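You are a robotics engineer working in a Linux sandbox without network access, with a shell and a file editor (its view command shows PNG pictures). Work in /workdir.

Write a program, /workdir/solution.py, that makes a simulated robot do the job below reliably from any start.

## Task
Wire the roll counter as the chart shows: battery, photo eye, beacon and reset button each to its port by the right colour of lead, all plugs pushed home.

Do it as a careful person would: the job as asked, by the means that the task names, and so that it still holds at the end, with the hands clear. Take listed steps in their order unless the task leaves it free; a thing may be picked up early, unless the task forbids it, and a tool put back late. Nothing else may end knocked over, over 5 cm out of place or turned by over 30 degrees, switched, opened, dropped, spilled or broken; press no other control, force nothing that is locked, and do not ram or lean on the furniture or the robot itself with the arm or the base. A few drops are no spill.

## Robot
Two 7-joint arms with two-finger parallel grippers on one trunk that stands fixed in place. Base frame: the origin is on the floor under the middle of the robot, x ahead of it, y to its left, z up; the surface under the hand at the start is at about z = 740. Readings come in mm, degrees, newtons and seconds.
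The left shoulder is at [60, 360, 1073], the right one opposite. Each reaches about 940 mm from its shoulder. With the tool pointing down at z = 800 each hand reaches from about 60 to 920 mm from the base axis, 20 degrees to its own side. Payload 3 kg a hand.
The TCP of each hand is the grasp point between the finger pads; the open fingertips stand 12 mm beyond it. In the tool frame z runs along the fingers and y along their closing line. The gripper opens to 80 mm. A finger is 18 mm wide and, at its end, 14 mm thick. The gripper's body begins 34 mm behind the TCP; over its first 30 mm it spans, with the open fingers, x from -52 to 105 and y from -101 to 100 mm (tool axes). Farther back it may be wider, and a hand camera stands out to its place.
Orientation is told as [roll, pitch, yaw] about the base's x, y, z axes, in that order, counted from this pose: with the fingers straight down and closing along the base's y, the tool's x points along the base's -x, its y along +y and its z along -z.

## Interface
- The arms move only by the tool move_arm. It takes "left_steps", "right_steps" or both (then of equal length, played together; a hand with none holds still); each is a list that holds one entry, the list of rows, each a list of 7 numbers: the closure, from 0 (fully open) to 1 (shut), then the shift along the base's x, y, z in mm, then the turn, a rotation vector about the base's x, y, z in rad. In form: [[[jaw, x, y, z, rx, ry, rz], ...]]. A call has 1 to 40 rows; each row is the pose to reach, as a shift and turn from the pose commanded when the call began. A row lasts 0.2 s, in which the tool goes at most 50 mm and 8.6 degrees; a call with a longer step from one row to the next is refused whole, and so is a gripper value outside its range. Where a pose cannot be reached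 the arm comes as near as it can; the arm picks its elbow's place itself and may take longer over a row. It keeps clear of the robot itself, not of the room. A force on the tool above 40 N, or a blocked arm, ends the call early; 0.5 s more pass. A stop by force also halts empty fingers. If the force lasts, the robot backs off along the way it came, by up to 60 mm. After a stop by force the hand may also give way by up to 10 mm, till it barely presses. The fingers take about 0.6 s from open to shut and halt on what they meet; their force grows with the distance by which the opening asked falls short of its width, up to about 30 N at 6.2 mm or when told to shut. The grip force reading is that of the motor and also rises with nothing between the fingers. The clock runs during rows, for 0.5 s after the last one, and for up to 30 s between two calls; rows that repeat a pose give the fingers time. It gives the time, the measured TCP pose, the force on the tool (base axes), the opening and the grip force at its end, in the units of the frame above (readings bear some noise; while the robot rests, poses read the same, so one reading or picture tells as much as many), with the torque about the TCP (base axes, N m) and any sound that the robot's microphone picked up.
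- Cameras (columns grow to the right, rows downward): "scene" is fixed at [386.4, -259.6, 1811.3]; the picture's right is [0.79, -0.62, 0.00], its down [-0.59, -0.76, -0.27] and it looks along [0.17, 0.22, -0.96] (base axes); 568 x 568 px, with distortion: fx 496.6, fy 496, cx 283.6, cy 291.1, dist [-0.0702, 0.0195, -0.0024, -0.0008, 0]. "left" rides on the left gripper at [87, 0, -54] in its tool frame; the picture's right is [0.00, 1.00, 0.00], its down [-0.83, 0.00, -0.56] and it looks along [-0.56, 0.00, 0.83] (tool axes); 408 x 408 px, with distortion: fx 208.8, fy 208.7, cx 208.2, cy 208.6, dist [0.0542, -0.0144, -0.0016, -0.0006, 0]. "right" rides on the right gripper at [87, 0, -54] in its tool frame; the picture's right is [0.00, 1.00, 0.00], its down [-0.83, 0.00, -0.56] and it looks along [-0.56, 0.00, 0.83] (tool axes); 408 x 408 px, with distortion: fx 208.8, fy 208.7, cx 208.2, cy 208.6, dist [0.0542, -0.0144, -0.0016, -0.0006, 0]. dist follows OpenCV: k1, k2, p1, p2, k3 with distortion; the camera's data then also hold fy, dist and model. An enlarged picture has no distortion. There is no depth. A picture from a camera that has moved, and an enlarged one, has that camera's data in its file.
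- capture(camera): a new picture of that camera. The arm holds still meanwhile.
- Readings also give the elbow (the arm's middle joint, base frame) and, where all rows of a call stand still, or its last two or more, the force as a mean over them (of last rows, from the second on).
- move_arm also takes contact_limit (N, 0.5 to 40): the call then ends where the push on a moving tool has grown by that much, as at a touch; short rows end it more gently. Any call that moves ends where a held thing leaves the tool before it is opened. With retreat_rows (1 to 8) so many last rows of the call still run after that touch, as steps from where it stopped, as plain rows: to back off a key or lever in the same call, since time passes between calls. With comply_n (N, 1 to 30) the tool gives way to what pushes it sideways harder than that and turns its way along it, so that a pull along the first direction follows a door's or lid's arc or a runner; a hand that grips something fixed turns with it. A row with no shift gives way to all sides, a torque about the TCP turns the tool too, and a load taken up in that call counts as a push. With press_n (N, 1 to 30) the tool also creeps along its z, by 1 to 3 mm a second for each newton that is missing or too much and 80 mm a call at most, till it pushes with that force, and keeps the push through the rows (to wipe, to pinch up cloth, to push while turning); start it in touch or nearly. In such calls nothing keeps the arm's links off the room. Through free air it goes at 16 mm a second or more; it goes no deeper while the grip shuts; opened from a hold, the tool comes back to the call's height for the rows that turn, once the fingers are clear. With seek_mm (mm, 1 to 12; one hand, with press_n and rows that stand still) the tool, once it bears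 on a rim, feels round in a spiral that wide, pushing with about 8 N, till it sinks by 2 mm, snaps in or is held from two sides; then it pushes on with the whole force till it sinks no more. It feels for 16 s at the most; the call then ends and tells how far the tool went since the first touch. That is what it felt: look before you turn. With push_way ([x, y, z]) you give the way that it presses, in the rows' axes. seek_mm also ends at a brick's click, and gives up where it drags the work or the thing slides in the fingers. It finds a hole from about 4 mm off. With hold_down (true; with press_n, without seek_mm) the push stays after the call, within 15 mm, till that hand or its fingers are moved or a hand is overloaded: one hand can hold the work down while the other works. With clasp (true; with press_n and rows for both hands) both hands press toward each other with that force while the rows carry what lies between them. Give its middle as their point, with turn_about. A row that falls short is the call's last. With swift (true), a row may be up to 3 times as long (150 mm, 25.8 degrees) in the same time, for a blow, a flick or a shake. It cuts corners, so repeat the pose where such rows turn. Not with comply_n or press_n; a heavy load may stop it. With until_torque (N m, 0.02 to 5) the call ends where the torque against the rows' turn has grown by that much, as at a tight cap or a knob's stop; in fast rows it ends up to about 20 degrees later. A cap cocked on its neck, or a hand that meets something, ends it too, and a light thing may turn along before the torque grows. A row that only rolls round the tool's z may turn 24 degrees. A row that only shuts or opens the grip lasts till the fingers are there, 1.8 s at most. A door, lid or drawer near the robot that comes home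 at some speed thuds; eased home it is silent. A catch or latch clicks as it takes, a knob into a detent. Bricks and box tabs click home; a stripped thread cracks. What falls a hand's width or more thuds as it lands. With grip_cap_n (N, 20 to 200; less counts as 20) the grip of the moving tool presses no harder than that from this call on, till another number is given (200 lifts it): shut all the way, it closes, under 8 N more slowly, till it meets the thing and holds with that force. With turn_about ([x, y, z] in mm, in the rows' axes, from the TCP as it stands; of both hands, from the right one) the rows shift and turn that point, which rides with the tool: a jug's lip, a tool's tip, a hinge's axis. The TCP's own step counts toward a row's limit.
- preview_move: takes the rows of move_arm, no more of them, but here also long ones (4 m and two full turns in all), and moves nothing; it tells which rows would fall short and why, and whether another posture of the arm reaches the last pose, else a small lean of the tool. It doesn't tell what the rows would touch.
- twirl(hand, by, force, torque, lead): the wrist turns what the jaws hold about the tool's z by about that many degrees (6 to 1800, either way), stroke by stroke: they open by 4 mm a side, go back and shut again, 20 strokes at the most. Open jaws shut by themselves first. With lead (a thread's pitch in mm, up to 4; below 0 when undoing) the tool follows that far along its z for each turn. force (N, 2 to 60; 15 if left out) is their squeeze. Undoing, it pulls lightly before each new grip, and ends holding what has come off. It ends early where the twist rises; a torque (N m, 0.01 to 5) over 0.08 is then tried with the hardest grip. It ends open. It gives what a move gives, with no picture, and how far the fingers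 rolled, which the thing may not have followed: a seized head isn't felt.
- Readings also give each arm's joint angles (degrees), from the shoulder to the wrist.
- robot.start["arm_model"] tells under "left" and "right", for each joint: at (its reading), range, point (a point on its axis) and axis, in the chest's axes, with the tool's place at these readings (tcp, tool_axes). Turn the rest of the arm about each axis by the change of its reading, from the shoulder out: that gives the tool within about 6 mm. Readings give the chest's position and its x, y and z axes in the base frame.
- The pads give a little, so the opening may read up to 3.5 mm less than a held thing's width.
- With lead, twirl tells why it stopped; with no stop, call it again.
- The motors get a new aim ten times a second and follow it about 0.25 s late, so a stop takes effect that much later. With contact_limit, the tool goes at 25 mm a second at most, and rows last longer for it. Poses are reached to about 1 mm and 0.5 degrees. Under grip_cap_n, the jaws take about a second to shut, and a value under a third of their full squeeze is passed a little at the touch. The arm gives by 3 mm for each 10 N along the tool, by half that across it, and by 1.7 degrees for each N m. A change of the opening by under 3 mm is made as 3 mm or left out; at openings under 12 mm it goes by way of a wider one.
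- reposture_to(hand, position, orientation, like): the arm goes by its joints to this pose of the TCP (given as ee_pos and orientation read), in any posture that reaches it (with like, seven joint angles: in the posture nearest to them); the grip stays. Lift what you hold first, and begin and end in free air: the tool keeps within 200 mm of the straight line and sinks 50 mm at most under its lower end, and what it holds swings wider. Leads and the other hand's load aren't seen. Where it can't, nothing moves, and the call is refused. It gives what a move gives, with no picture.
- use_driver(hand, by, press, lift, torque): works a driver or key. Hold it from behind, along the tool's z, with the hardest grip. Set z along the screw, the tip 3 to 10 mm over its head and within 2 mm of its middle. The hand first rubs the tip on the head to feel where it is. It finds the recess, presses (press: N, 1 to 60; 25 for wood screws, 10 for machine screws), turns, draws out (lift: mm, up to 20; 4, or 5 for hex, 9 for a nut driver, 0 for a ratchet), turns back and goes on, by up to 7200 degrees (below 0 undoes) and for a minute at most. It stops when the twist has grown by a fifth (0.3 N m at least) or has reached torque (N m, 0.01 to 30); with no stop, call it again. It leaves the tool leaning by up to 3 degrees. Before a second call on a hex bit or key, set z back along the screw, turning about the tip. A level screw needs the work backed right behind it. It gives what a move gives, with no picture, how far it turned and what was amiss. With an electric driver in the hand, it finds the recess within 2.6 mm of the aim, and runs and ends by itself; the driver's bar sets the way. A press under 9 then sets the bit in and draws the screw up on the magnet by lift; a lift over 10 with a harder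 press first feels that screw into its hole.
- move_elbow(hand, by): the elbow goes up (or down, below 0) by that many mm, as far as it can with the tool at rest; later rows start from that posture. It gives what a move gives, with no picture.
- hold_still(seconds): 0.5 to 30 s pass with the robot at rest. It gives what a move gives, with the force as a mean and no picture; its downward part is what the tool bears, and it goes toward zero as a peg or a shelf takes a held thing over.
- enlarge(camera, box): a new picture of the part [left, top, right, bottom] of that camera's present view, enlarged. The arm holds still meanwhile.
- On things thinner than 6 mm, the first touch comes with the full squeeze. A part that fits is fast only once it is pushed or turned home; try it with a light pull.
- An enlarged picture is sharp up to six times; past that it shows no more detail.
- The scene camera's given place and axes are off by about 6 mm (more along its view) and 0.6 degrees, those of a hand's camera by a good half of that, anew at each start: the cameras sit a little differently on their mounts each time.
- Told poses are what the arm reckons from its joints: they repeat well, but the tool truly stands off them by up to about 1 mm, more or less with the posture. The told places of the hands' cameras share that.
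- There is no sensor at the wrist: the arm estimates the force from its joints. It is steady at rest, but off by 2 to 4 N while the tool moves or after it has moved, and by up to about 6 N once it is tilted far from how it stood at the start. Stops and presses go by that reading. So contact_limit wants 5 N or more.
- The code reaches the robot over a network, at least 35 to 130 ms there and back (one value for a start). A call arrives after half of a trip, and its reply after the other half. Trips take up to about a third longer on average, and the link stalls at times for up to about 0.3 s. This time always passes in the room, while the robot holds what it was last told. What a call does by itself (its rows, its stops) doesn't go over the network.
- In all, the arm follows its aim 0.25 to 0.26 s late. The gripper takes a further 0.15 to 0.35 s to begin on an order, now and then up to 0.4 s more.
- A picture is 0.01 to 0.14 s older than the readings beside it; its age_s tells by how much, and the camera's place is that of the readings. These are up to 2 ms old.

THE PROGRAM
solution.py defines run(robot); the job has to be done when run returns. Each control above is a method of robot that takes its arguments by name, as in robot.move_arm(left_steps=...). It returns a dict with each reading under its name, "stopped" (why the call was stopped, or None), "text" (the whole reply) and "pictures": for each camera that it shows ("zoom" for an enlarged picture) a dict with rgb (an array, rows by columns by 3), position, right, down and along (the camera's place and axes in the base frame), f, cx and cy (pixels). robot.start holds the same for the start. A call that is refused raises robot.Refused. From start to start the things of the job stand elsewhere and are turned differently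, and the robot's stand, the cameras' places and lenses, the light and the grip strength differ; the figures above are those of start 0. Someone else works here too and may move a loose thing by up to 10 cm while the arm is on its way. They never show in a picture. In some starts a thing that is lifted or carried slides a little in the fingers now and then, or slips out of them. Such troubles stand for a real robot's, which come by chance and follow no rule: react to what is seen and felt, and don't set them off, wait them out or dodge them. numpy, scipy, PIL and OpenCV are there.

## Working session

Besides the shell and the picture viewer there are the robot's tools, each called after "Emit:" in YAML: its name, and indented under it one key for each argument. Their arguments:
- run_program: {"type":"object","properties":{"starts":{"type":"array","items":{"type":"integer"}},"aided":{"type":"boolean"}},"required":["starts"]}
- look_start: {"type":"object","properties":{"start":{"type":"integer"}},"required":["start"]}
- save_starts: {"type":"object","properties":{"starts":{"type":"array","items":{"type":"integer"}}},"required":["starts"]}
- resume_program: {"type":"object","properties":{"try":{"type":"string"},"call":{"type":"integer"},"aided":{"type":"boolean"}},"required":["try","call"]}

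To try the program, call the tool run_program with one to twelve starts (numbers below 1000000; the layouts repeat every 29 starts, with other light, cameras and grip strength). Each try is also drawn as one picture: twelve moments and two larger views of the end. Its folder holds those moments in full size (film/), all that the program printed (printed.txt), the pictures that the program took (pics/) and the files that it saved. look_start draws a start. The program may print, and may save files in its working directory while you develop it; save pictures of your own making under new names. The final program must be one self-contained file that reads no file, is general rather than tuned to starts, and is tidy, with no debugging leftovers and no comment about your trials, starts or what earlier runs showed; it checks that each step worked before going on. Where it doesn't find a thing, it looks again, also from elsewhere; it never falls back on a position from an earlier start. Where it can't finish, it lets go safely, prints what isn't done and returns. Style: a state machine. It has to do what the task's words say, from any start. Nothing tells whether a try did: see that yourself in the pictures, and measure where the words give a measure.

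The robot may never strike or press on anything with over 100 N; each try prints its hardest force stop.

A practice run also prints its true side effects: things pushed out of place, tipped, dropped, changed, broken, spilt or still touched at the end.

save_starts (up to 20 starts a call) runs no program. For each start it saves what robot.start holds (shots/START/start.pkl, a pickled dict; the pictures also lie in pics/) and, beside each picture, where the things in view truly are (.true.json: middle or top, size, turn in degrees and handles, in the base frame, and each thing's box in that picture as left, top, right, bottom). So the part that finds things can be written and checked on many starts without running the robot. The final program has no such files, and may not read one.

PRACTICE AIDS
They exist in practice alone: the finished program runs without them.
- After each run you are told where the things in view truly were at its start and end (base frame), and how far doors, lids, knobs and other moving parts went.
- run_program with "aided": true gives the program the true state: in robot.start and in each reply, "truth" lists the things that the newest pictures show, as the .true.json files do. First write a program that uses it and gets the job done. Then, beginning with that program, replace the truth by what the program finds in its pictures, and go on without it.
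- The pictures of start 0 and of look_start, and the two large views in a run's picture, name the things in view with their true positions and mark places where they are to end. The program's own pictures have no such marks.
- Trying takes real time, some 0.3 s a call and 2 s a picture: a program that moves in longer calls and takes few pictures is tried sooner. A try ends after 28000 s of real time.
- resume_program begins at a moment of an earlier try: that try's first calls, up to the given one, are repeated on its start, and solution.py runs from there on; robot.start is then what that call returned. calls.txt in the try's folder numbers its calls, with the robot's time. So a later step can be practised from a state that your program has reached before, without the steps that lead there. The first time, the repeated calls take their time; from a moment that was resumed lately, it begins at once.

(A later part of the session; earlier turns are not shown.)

Emit:
resume_program:
  try: "030_start9510"
  call: 66
  aided: true

```text
start 9510: the program ran to its end; ended at 70 s after 1 calls; force stops 1, the hardest at 40 N; side effects: none; picture: runs/032_start9510/film.png
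truly, at the start (base frame, mm): blue lead middle [744.0, -500.0, 743.0]; blue plug middle [861.0, -501.0, 747.0], turned -100.0 degrees; blue plug middle [855.0, -543.0, 747.0], turned -102.0 degrees; red lead middle [562.0, 275.0, 743.0]; red plug middle [667.0, 231.0, 747.0], turned -121.0 degrees; red plug middle [648.0, 194.0, 747.0], turned -125.0 degrees; green lead middle [714.0, -401.0, 743.0]; green plug middle [848.0, -414.0, 747.0], turned -100.0 degrees; green plug middle [819.0, -445.0, 747.0], turned -100.0 degrees; yellow lead middle [606.0, 343.0, 743.0]; yellow plug middle [725.0, 332.0, 747.0], turned -103.0 degrees; yellow plug middle [712.0, 299.0, 747.0], turned -105.0 degrees
truly, at the end (base frame, mm): blue lead middle [744.0, -500.0, 743.0]; blue plug middle [861.0, -501.0, 747.0], turned -100.0 degrees; blue plug middle [855.0, -543.0, 747.0], turned -102.0 degrees; red lead middle [579.0, 196.0, 751.0]; red plug middle [664.0, 318.0, 753.0], turned -50.0 degrees; red plug middle [695.0, 125.0, 780.0], turned -90.0 degrees; green lead middle [714.0, -401.0, 743.0]; green plug middle [848.0, -414.0, 747.0], turned -100.0 degrees; green plug middle [819.0, -445.0, 747.0], turned -100.0 degrees; yellow lead middle [606.0, 345.0, 743.0]; yellow plug middle [724.0, 331.0, 747.0], turned -101.0 degrees; yellow plug middle [713.0, 309.0, 747.0], turned -100.0 degrees
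stopped in row 1 (left hand): the force on the tool passed its limit at 40 N (the readings are from after the stop); the commanded pose is now the measured one [627.6, 286.1, 752.5] [0.0, -0.3, 37.1] [-0.2, 0.6, -0.8] 23.4 [317.1, 381.0, 1273.1]
[('red plug', [664.0, 318.0, 753.0], -50.0), ('red plug', [695.0, 125.0, 780.0], -90.0)]
```

```bash
cd /workdir; cp dev/final_029.py solution.py; md5sum solution.py; ls runs | tail -2; ls runs/03[12]*/pics
```

```text
b99940954020c668e9d850bd7feb617b  solution.py
031_start711590
032_start9510
runs/031_start711590/pics:
079_left.json
079_left.png

runs/032_start9510/pics:
079_left.json
079_left.png
```

```bash
cd /workdir; md5sum solution.py dev/final_029.py; wc -l solution.py; ls
```

```text
b99940954020c668e9d850bd7feb617b  solution.py
b99940954020c668e9d850bd7feb617b  dev/final_029.py
1357 solution.py
__pycache__
build.sh
dev
pics
runs
shots
solution.py
src
start0
view
```

```bash
cd /workdir; sed -n 1,480p solution.py
```

```text
"""Wires the roll counter: each device to its port, by the lead that the chart shows.

The program finds the row of boxes, calibrates both hand cameras on its sockets and then
works through the leads with a state machine (class Job). Lengths are in mm, angles in
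degrees. All planning is done in the row's frame: x points into the boxes' faces, y to the
left along them, z up from the table.
"""
from dataclasses import dataclass

import cv2
import numpy as np
from scipy import ndimage, optimize, sparse, spatial
from scipy.spatial.transform import Rotation


@dataclass(frozen=True)
class Lead:
    colour: str
    hue: float
    hue_range: float
    pin: float      # length of the plugs' pins
    device: str
    port: str
    hand: str       # the side on which it is laid out


# The chart.
LEADS = (Lead("red", 2, 9, 10, "battery", "12 V", "left"),
         Lead("yellow", 49, 13, 14, "photo eye", "SENSOR", "left"),
         Lead("blue", 211, 18, 14, "beacon", "LAMP", "right"),
         Lead("green", 139, 22, 30, "reset button", "RESET", "right"))

# The equipment: where each socket sits along the row, and the sizes of plug and cord.
SOCKETS = {"battery": 225.0, "photo eye": 143.0, "LAMP": 67.5, "12 V": 22.5,
           "RESET": -22.5, "SENSOR": -67.5, "beacon": -143.0, "reset button": -225.0}
SOCKET_HEIGHT = 40.0
BODY_RADIUS, BODY_LENGTH, BOOT_RADIUS, BOOT_LENGTH = 7.0, 30.0, 5.0, 10.0
CORD_RADIUS, CORD_LENGTH = 2.5, 390.0
TABLE_HEIGHT = 740.0

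# The robot.
SIDE = {"left": 1, "right": -1}
SHOULDER = np.array([60.0, 360.0, 0.0])     # the left one, from the chest
WRIST = np.array([88.0, 0.0, -207.0])       # in the tool's frame
ARM_LENGTH = 705.0                          # from the shoulder to the wrist
EASY_POSTURE = [0, 0, 0, 125, 0, 55, 0]     # joint angles, far from their ends
FULL_OPENING, FINGER_WIDTH, FINGER_THICKNESS = 80.0, 18.0, 14.0
FINGERTIP = 12.0                            # beyond the TCP

# The way of working. A plug is held with the fingers leaning ahead, which keeps the hand off the boxes.
GRIP_TILT = 25.0
GRIP_BEHIND = 24.0                          # the TCP behind the front of the plug's body
GRIP_HEIGHT = 16.6                          # the TCP over the table as a plug is taken
TIP_HEIGHT = 1.9                            # its fingertips then
PINCH_TIP_HEIGHT = 1.3                      # the fingertips as a cord is taken
SKEWS = (0, -13, 13, -26, 26)
WIDE_SKEWS = (*SKEWS, -36, 36, -45, 45)
CARRY_HEIGHT, SAFE_HEIGHT, HOIST_HEIGHT = 80.0, 150.0, 410.0
TRIES_PER_LEAD = 20

UP = np.array([0.0, 0.0, 1.0])


# ---------------------------------------------------------------- geometry

def unit(v):
    return v / np.linalg.norm(v, axis=-1, keepdims=True)


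def heading(yaw):
    return np.array([np.cos(np.radians(yaw)), np.sin(np.radians(yaw)), 0.0])


def yaw_of(v):
    return float(np.degrees(np.arctan2(v[1], v[0])))


def wrap(angle):
    return (angle + 180) % 360 - 180


def lattice(*axes):
    return np.array(np.meshgrid(*axes), float).reshape(len(axes), -1).T


@dataclass(frozen=True)
class Pose:
    p: np.ndarray
    R: np.ndarray

    def __matmul__(self, other):
        return Pose(self.p + self.R @ other.p, self.R @ other.R)

    def inverse(self):
        return Pose(-self.R.T @ self.p, self.R.T)

    def apply(self, points):
        return np.asarray(points, float) @ self.R.T + self.p


def pose_from(six):
    return Pose(np.array(six[:3], float), Rotation.from_rotvec(six[3:], degrees=True).as_matrix())


FINGERS_DOWN = np.diag([-1.0, 1.0, -1.0])


def stance_at(point, tilt, yaw):
    """A stance of a hand is its TCP, how far its fingers lean ahead from straight down, and its yaw."""
    return np.r_[point, tilt, yaw].astype(float)


def raised(stance, by):
    return stance + [0, 0, by, 0, 0]


def at_height(stance, height):
    return raised(stance, height - stance[2])


def tool_pose(stance):
    turn = Rotation.from_euler("yz", [-stance[3], stance[4]], degrees=True).as_matrix()
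    return Pose(stance[:3], turn @ FINGERS_DOWN)


def steps_along(stances, step):
    """The way through these stances, in steps of at most `step` mm and a matching turn."""
    steps = []
    for a, b in zip(stances, stances[1:]):
        count = max(np.linalg.norm((b - a)[:3]) / step, np.linalg.norm((b - a)[3:]) / min(7.5, step / 3), 1)
        steps += list(np.linspace(a, b, int(np.ceil(count)) + 1)[1:])
    return steps


IDENTITY = pose_from([0] * 6)


# ---------------------------------------------------------------- pictures

class View:
    """A picture with its camera; `frame` and `mount` re-express and correct the camera's pose."""

    def __init__(self, picture, frame=IDENTITY, mount=IDENTITY):
        self.rgb = np.asarray(picture["rgb"], np.float32) / 255
        axes = np.array([picture["right"], picture["down"], picture["along"]], float).T
        told = Pose(np.array(picture["position"], float), Rotation.from_matrix(axes).as_matrix())
        self.pose = frame.inverse() @ told @ mount
        self.focal = np.array([picture["f"], picture.get("fy", picture["f"])], float)
        self.centre = np.array([picture["cx"], picture["cy"]], float)
        self.dist = np.array(picture.get("dist", np.zeros(5)), float)

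    def project(self, points, pose=None):
        pose = pose or self.pose
        q = (np.asarray(points, float) - pose.p) @ pose.R
        depth = np.maximum(q[..., 2], 1.0)
        x, y = q[..., 0] / depth, q[..., 1] / depth
        k1, k2, p1, p2, k3 = self.dist
        r2 = np.minimum(x * x + y * y, 2.5)
        gain = 1 + r2 * (k1 + r2 * (k2 + r2 * k3))
        u = x * gain + 2 * p1 * x * y + p2 * (r2 + 2 * x * x)
        v = y * gain + 2 * p2 * x * y + p1 * (r2 + 2 * y * y)
        return np.stack([u, v], -1) * self.focal + self.centre

    def rays(self):
        """The way that each pixel looks."""
        rows, columns = self.rgb.shape[:2]
        level = (lattice(np.arange(columns), np.arange(rows)) - self.centre) / self.focal
        level = cv2.undistortPoints(level[:, None], np.eye(3), self.dist).reshape(rows, columns, 2)
        return (unit(np.dstack([level, np.ones((rows, columns))])) @ self.pose.R.T + 1e-9).astype(np.float32)

    def inside(self, pixels, border=0):
        return np.all((pixels >= border) & (pixels <= np.array(self.rgb.shape[1::-1]) - 1 - border), -1)


def sample(image, pixels):
    """Values of an image at an array (rows, columns, 2) of pixel places; 0 outside of it."""
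    return cv2.remap(image.astype(np.float32), pixels.astype(np.float32), None, cv2.INTER_LINEAR)


def blur(image, sigma):
    return cv2.GaussianBlur(image.astype(np.float32), (0, 0), sigma)


# ---------------------------------------------------------------- the row of boxes

# Coloured patches of the boxes: hue, hue tolerance, least saturation, points on them.
LANDMARKS = (
    (47, 10, 0.45, np.r_[lattice([5, 18], [123, 143, 163], [76]), lattice([0], [123, 143, 163], [8, 25, 50])]),
    (140, 28, 0.35, np.r_[lattice([4, 58], [-197, -249], [76]), lattice([0], [-197, -223, -249], [8, 25, 50])]),
    (28, 10, 0.62, np.r_[lattice([22, 33, 44], [-154, -143, -132], [120]), lattice([16], [-150, -136], [95, 110])]))
MOUNT_SPREAD = np.array([2.5, 2.5, 4.5, 0.25, 0.25, 0.25])
HOLE_SPREAD = 0.6
SOCKET_POINTS = np.array([[0, y, SOCKET_HEIGHT] for y in SOCKETS.values()])


def row_frame(x, y, yaw, z=TABLE_HEIGHT):
    return pose_from([x, y, z, 0, 0, yaw])


def place_all(points, candidates):
    """Row points in the base frame, for each candidate (x, y, yaw) of the row."""
    turns = Rotation.from_euler("z", candidates[:, 2], degrees=True).as_matrix()
    origins = np.c_[candidates[:, :2], np.full(len(candidates), TABLE_HEIGHT)]
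    return np.einsum("nij,kj->nki", turns, points) + origins[:, None]


def guess_row(views):
    """Rough (x, y, yaw) of the row from its colours, and how many of the patches were seen."""
    maps = []
    for view in views:
        hue, sat, val = cv2.split(cv2.cvtColor(blur(view.rgb, 0.8), cv2.COLOR_RGB2HSV))
        maps.append([blur((abs(wrap(hue - h)) < width) & (sat > least) & (val > 0.1), 2)
                     for h, width, least, _ in LANDMARKS])

    def best(candidates):
        scores = np.zeros((len(LANDMARKS), len(candidates)))
        for k, landmark in enumerate(LANDMARKS):
            points = place_all(landmark[3], candidates)
            for view, colour in zip(views, maps):
                scores[k] += sample(colour[k], view.project(points)).mean(1)
        i = np.sqrt(scores).sum(0).argmax()
        return candidates[i], int((scores[:, i] > 0.35).sum())

    rough, _ = best(lattice(np.arange(540, 920, 16), np.arange(-240, 241, 16), np.arange(-20, 21, 4)))
    return best(rough + lattice(np.arange(-15, 16, 3), np.arange(-15, 16, 3), np.arange(-4, 4.1, 1)))


def find_holes(view):
    """Centres of the small dark spots that stand alone in a picture."""
    grey = blur(view.rgb.max(2), 0.7)
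    response = np.zeros_like(grey)
    size = np.zeros(grey.shape, int)
    for radius in (3, 5, 7, 10):
        ring = cv2.circle(np.zeros((2 * radius + 1,) * 2, np.uint8), (radius, radius), radius, 1)
        around = cv2.erode(grey, ring)
        contrast = (around - grey) / (around + 0.05)
        size[contrast > response + 0.05] = radius
        response = np.maximum(response, contrast)
    peaks = (response > 0.25) & (response == cv2.dilate(response, np.ones((9, 9))))
    holes = []
    for v, u in zip(*np.nonzero(peaks)):
        r = int(size[v, u]) + 1
        offsets = lattice(np.arange(-r, r + 1), np.arange(-r, r + 1))
        offsets = offsets[np.hypot(*offsets.T) <= r]
        centre = np.array([u, v], float)
        for _ in range(3):
            patch = sample(grey, (centre + offsets)[None])[0]
            weight = np.maximum(0.75 * np.percentile(patch, 60) + 0.25 * patch.min() - patch, 0) + 1e-9
            centre += weight @ offsets / weight.sum()
        if view.inside(centre, r + 2):
            holes.append(centre)
    return np.array(holes).reshape(-1, 2)


def match_sockets(views, rough):
    """Pairs one hand's pictures with the sockets: (view, sockets, pixels) for each, or None."""
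    holes = [find_holes(view) for view in views]
    if any(len(h) == 0 for h in holes):
        return None
    trees = [spatial.cKDTree(h) for h in holes]
    candidates = rough + lattice(np.arange(-24, 25, 4), np.arange(-21, 22, 3), np.arange(-4, 4.1, 1))
    points = place_all(SOCKET_POINTS, candidates)
    score = sum(np.exp(-(tree.query(view.project(points))[0] / 8) ** 2).sum(1) for view, tree in zip(views, trees))
    row, mount = np.r_[candidates[score.argmax()], TABLE_HEIGHT], IDENTITY
    for gate in (12, 5, 2.5):
        matches = []
        for view, found, tree in zip(views, holes, trees):
            off, nearest = tree.query(view.project(row_frame(*row).apply(SOCKET_POINTS), view.pose @ mount))
            matches.append((view, SOCKET_POINTS[off < gate], found[nearest[off < gate]]))
        if sum(len(sockets) for _, sockets, _ in matches) < 3 * len(views):
            return None
        row, (mount,) = calibrate([matches], row)
    return matches


def calibrate(hands, row):
    """Fits the row's (x, y, yaw, z) and the error of each hand's camera mount to the matched sockets."""
    def residuals(x):
        frame, errors = row_frame(*x[:4]), [[(x[3] - TABLE_HEIGHT) / 0.7]]
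        for matches, six in zip(hands, x[4:].reshape(-1, 6)):
            errors.append(six / MOUNT_SPREAD)
            errors += [(view.project(frame.apply(sockets), view.pose @ pose_from(six)) - pixels).ravel() / HOLE_SPREAD
                       for view, sockets, pixels in matches]
        return np.concatenate(errors)

    x = optimize.least_squares(residuals, np.r_[row, np.zeros(6 * len(hands))], loss="soft_l1").x
    return x[:4], [pose_from(six) for six in x[4:].reshape(-1, 6)]


# ---------------------------------------------------------------- what is in the hand's way

# Solids in the row's frame, each as its lowest and its highest corner.
BOXES = np.array([
    [[0, 190, 0], [70, 260, 76]], [[44, 197, 0], [66, 253, 90]],            # battery, terminals
    [[0, 118, 0], [60, 168, 76]], [[20, 131, 0], [57, 155, 114]],           # photo eye, head
    [[0, -95, 0], [70, 95, 76]],                                            # counter
    [[0, -168, 0], [60, -118, 76]], [[13, -163, 0], [53, -123, 122]],       # beacon, lamp
    [[0, -257, 0], [64, -193, 76]], [[11, -246, 0], [53, -204, 105]],       # reset box, button
    [[-19, 215, 0], [89, 235, 5]], [[-19, 133, 0], [79, 153, 5]], [[-19, -10, 0], [89, 10, 5]],
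    [[-19, -153, 0], [79, -133, 5]], [[-19, -235, 0], [83, -215, 5]],       # screw tabs
    [[160, -205, 0], [400, 205, 50]], [[190, -222, 45], [400, 222, 120]],   # chart on its feet
    [[222, -222, 45], [400, 222, 200]], [[260, -222, 45], [400, 222, 345]]], float)
TABLE_FRONT, TABLE_BACK, TABLE_SIDE = -200.0, 420.0, 640.0


def solids_with(plugged):
    """The boxes, and the room that plugs and their stiff cords take up in these sockets."""
    plug = np.array([[[-BODY_LENGTH - BOOT_LENGTH, -BODY_RADIUS, -BODY_RADIUS], [0, BODY_RADIUS, BODY_RADIUS]],
                     [[-80, -10, -14], [-BODY_LENGTH - BOOT_LENGTH, 10, 3]]])
    return np.concatenate([BOXES, *[plug + [0, SOCKETS[socket], SOCKET_HEIGHT] for socket in plugged]])


# Points on the outside of the gripper's body, its camera and the wrist, in the tool's frame.
HAND = np.r_[lattice([-24, 0, 24], np.linspace(-102, 102, 18), [-34]),
             lattice([-28, 28], np.linspace(-102, 102, 9), [-55, -100]),
             lattice([-52], [-18, 0, 18], [-44, -64, -84]),
             lattice([77], [-15, 15], [-62]), lattice([95], [-15, 15], [-49]), lattice([111], [-15, 15], [-72]),
             lattice([-55, 55], [-55, 0, 55], [-130, -180, -230])]


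def hand_shape(opening):
    finger = np.r_[lattice([-9, 9], [opening / 2, opening / 2 + 14], [12, -6, -20]),
                   lattice([-11, 11], [opening / 2 + 27], [-20, -34])]
    return np.r_[HAND, finger, finger * [1, -1, 1]]


def gaps(points, solids):
    """How far each point is from the nearest solid."""
    outside = np.maximum(np.maximum(solids[:, 0] - points[:, None], points[:, None] - solids[:, 1]), 0)
    return np.sqrt((outside ** 2).sum(2).min(1))


def clearance(stances, shape, solids):
    """The least gap between the solids and a shape that rides with the tool through these stances."""
    return min(gaps(tool_pose(stance).apply(shape), solids).min() for stance in stances)


def on_table(points, margin=0.0):
    x, y = points[..., 0], points[..., 1]
    return (x > TABLE_FRONT + margin) & (x < TABLE_BACK - margin) & (abs(y) < TABLE_SIDE - margin)


# ---------------------------------------------------------------- the leads

@dataclass(frozen=True)
class Plug:
    centre: np.ndarray      # of its body
    axis: np.ndarray        # towards its pin

    def point(self, ahead):
        return self.centre + np.multiply.outer(ahead, self.axis)

    def beside(self, points):
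        """How far to the left of its line these points are."""
        return np.cross(self.axis, points - self.centre)[..., 2]

    @property
    def yaw(self):
        return yaw_of(self.axis)

    @property
    def pitch(self):
        return float(np.degrees(np.arcsin(self.axis[2])))


def ramp(value, zero, one):
    return np.clip((value - zero) / (one - zero), 0, 1)


class Sight:
    """What a picture shows of the leads: for each a map of its colour, with the solids masked out."""

    def __init__(self, view, solids):
        self.view = view
        rays, eye = view.rays(), view.pose.p
        self.free = rays[..., 2] < -0.15
        for low, high in solids:
            a, b = (low - 1.5 - eye) / rays, (high + 1.5 - eye) / rays
            self.free &= np.maximum(np.minimum(a, b).max(2), 0) > np.maximum(a, b).min(2)
        table = self.free & on_table(eye - rays * eye[2] / np.minimum(rays[..., 2:], -0.15))
        rgb = blur(view.rgb, 0.6)
        rgb /= np.median(rgb[table] if table.sum() > 500 else rgb.reshape(-1, 3), 0) + 1e-3
        self.hue, self.saturation, self.value = cv2.split(cv2.cvtColor(rgb, cv2.COLOR_RGB2HSV))
        self.colours = {lead: self.colour_map(lead) * self.free for lead in LEADS}

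    def colour_map(self, lead):
        """1 on the lead's colour, 0 off it, and a half on its edges. A bright spot may be paler."""
        chroma = self.saturation * self.value * ramp(abs(wrap(self.hue - lead.hue)), lead.hue_range + 6, lead.hue_range)
        near = np.ones((5, 5))
        glare = np.clip(1.2 * self.value, 1, 1.8)
        vivid = cv2.dilate(ramp(self.saturation * glare, 0.25, 0.42) * ramp(chroma, 0.1, 0.2), near)
        return ramp(chroma / (cv2.dilate(chroma, near) + 1e-3), 0.25, 0.75) * vivid

    def at(self, image, points):
        pixels = self.view.project(points)
        return sample(image, pixels.reshape(-1, pixels.shape[-2], 2)).reshape(pixels.shape[:-1])

    def from_above(self, lead, height, step=2.0):
        """The colour map redrawn on a level plane: the grid's points and the values there."""
        x, y = np.meshgrid(np.arange(TABLE_FRONT - 90, 300, step), np.arange(-TABLE_SIDE, TABLE_SIDE, step))
        grid = np.dstack([x, y, np.full_like(x, height)])
        near = np.linalg.norm(grid - self.view.pose.p, axis=2) < 620
        return grid, self.at(self.colours[lead], grid) * near

    def cord_points(self, lead):
        """Points along the middle of a lead's cord, taken to lie on the table."""
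        grid, colour = self.from_above(lead, CORD_RADIUS)
        labels, _ = ndimage.label(colour > 0.4, np.ones((3, 3)))
        colour = blur(colour * (np.bincount(labels.ravel())[labels] >= 12) * (labels > 0), 1.0)
        return grid[(colour > 0.25) & (colour > 0.8 * cv2.dilate(colour, np.ones((3, 3))))]

    def plug_scores(self, lead, centres, axes):
        """How well plugs at these places fit: a thick coloured body, a dark boot, then the cord."""
        sides = unit(np.cross(axes, centres - self.view.pose.p))

        def read(image, ahead, aside):
            s, t = lattice(ahead, aside).T[..., None]
            return self.at(image, centres[:, None] + s * axes[:, None] + t * sides[:, None])

        colour = self.colours[lead]
        body = read(colour, [-11, -5, 0, 5, 11], [-4.5, 0, 4.5]).mean(1)
        beside = read(colour, [-10, 0, 10], [-11, 11]).mean(1)
        ahead = read(colour, [27], [-4.5, 0, 4.5]).mean(1)
        boot = read(colour, [-23], [-4.5, 0, 4.5]).mean(1)
        dark = read(ramp(self.value, 0.8, 0.35), [-20, -22], [-1.5, 1.5]).mean(1)
        cord = read(colour, [-32, -39], [-3, 0, 3]).max(1)
        return body * (0.55 + 0.25 * cord + 0.2 * dark) - 0.6 * beside - 0.25 * (ahead + boot)

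    def plugs(self, lead):
        """The plugs of a lead that lie in view."""
        grid, colour = self.from_above(lead, BODY_RADIUS)
        thick = cv2.blur(colour, (5, 5))
        spots = grid[thick > max(0.62, np.sort(thick.ravel())[-600])]
        if len(spots) == 0:
            return []
        axes = np.tile([heading(yaw) for yaw in range(0, 360, 10)], (len(spots), 1))
        centres = np.repeat(spots, 36, 0)
        scores = self.plug_scores(lead, centres, axes)
        found = []
        while scores.max() > 0.45 and len(found) < 2:
            i = scores.argmax()
            plug = self.fit_plug(lead, Plug(centres[i], axes[i]))
            scores[np.linalg.norm(centres - centres[i], axis=1) < 13] = 0
            if (plug and self.view.inside(self.view.project(plug.point(np.array([-38, 38])))).all()
                    and all(np.linalg.norm(plug.centre - other.centre) > 12 for other in found)):
                found.append(plug)
        return found

    def outline(self, plug):
        """Points on the edge of a plug's coloured body as seen from here, and the ways outwards."""
        ray = unit(plug.centre - self.view.pose.p)
        side = unit(np.cross(plug.axis, ray))
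        top = np.cross(plug.axis, side)
        from_behind = plug.axis @ ray > 0
        half, edge = BODY_LENGTH / 2, []
        for sign in (-1, 1):
            edge += [(plug.point(s) + sign * BODY_RADIUS * side, sign * side) for s in np.linspace(-12, 12, 7)]
        for angle in np.radians([55, 72, 90, 108, 125]):
            across, up = np.cos(angle) * side, np.sin(angle) * top
            edge.append((plug.point(half) + BODY_RADIUS * (across + (up if from_behind else -up)), plug.axis))
            edge.append((plug.point(-half) + (BOOT_RADIUS if from_behind else BODY_RADIUS) * (across + up), -plug.axis))
        return np.array(edge).transpose(1, 0, 2)

    def fit_plug(self, lead, plug):
        """Moves a plug at its height till its outline lies on the colour's edges; None if it won't."""
        def placed(x):
            return Plug(np.array([x[0], x[1], plug.centre[2]]), heading(x[2]))

        def residuals(x, edges, ways, used):
            points = self.view.project(self.outline(placed(x))[0])
            return np.r_[(((edges - points) * ways).sum(1) / (ways ** 2).sum(1) - x[3])[used], 0.5 * x[3]]

        x = np.r_[plug.centre[:2], plug.yaw, 0.0]
        for reach in (6.0, 4.0, 3.0):
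            points, outwards = self.outline(placed(x))
            steps = np.linspace(-reach, reach, 25)
            profile = self.at(self.colours[lead], points[:, None] + steps[:, None] * outwards[:, None])
            inner, outer = profile[:, :4].mean(1), profile[:, -3:].mean(1)
            used = inner - outer > 0.4
            if used[:14].sum() < 6 or used[14:].sum() < 3:
```

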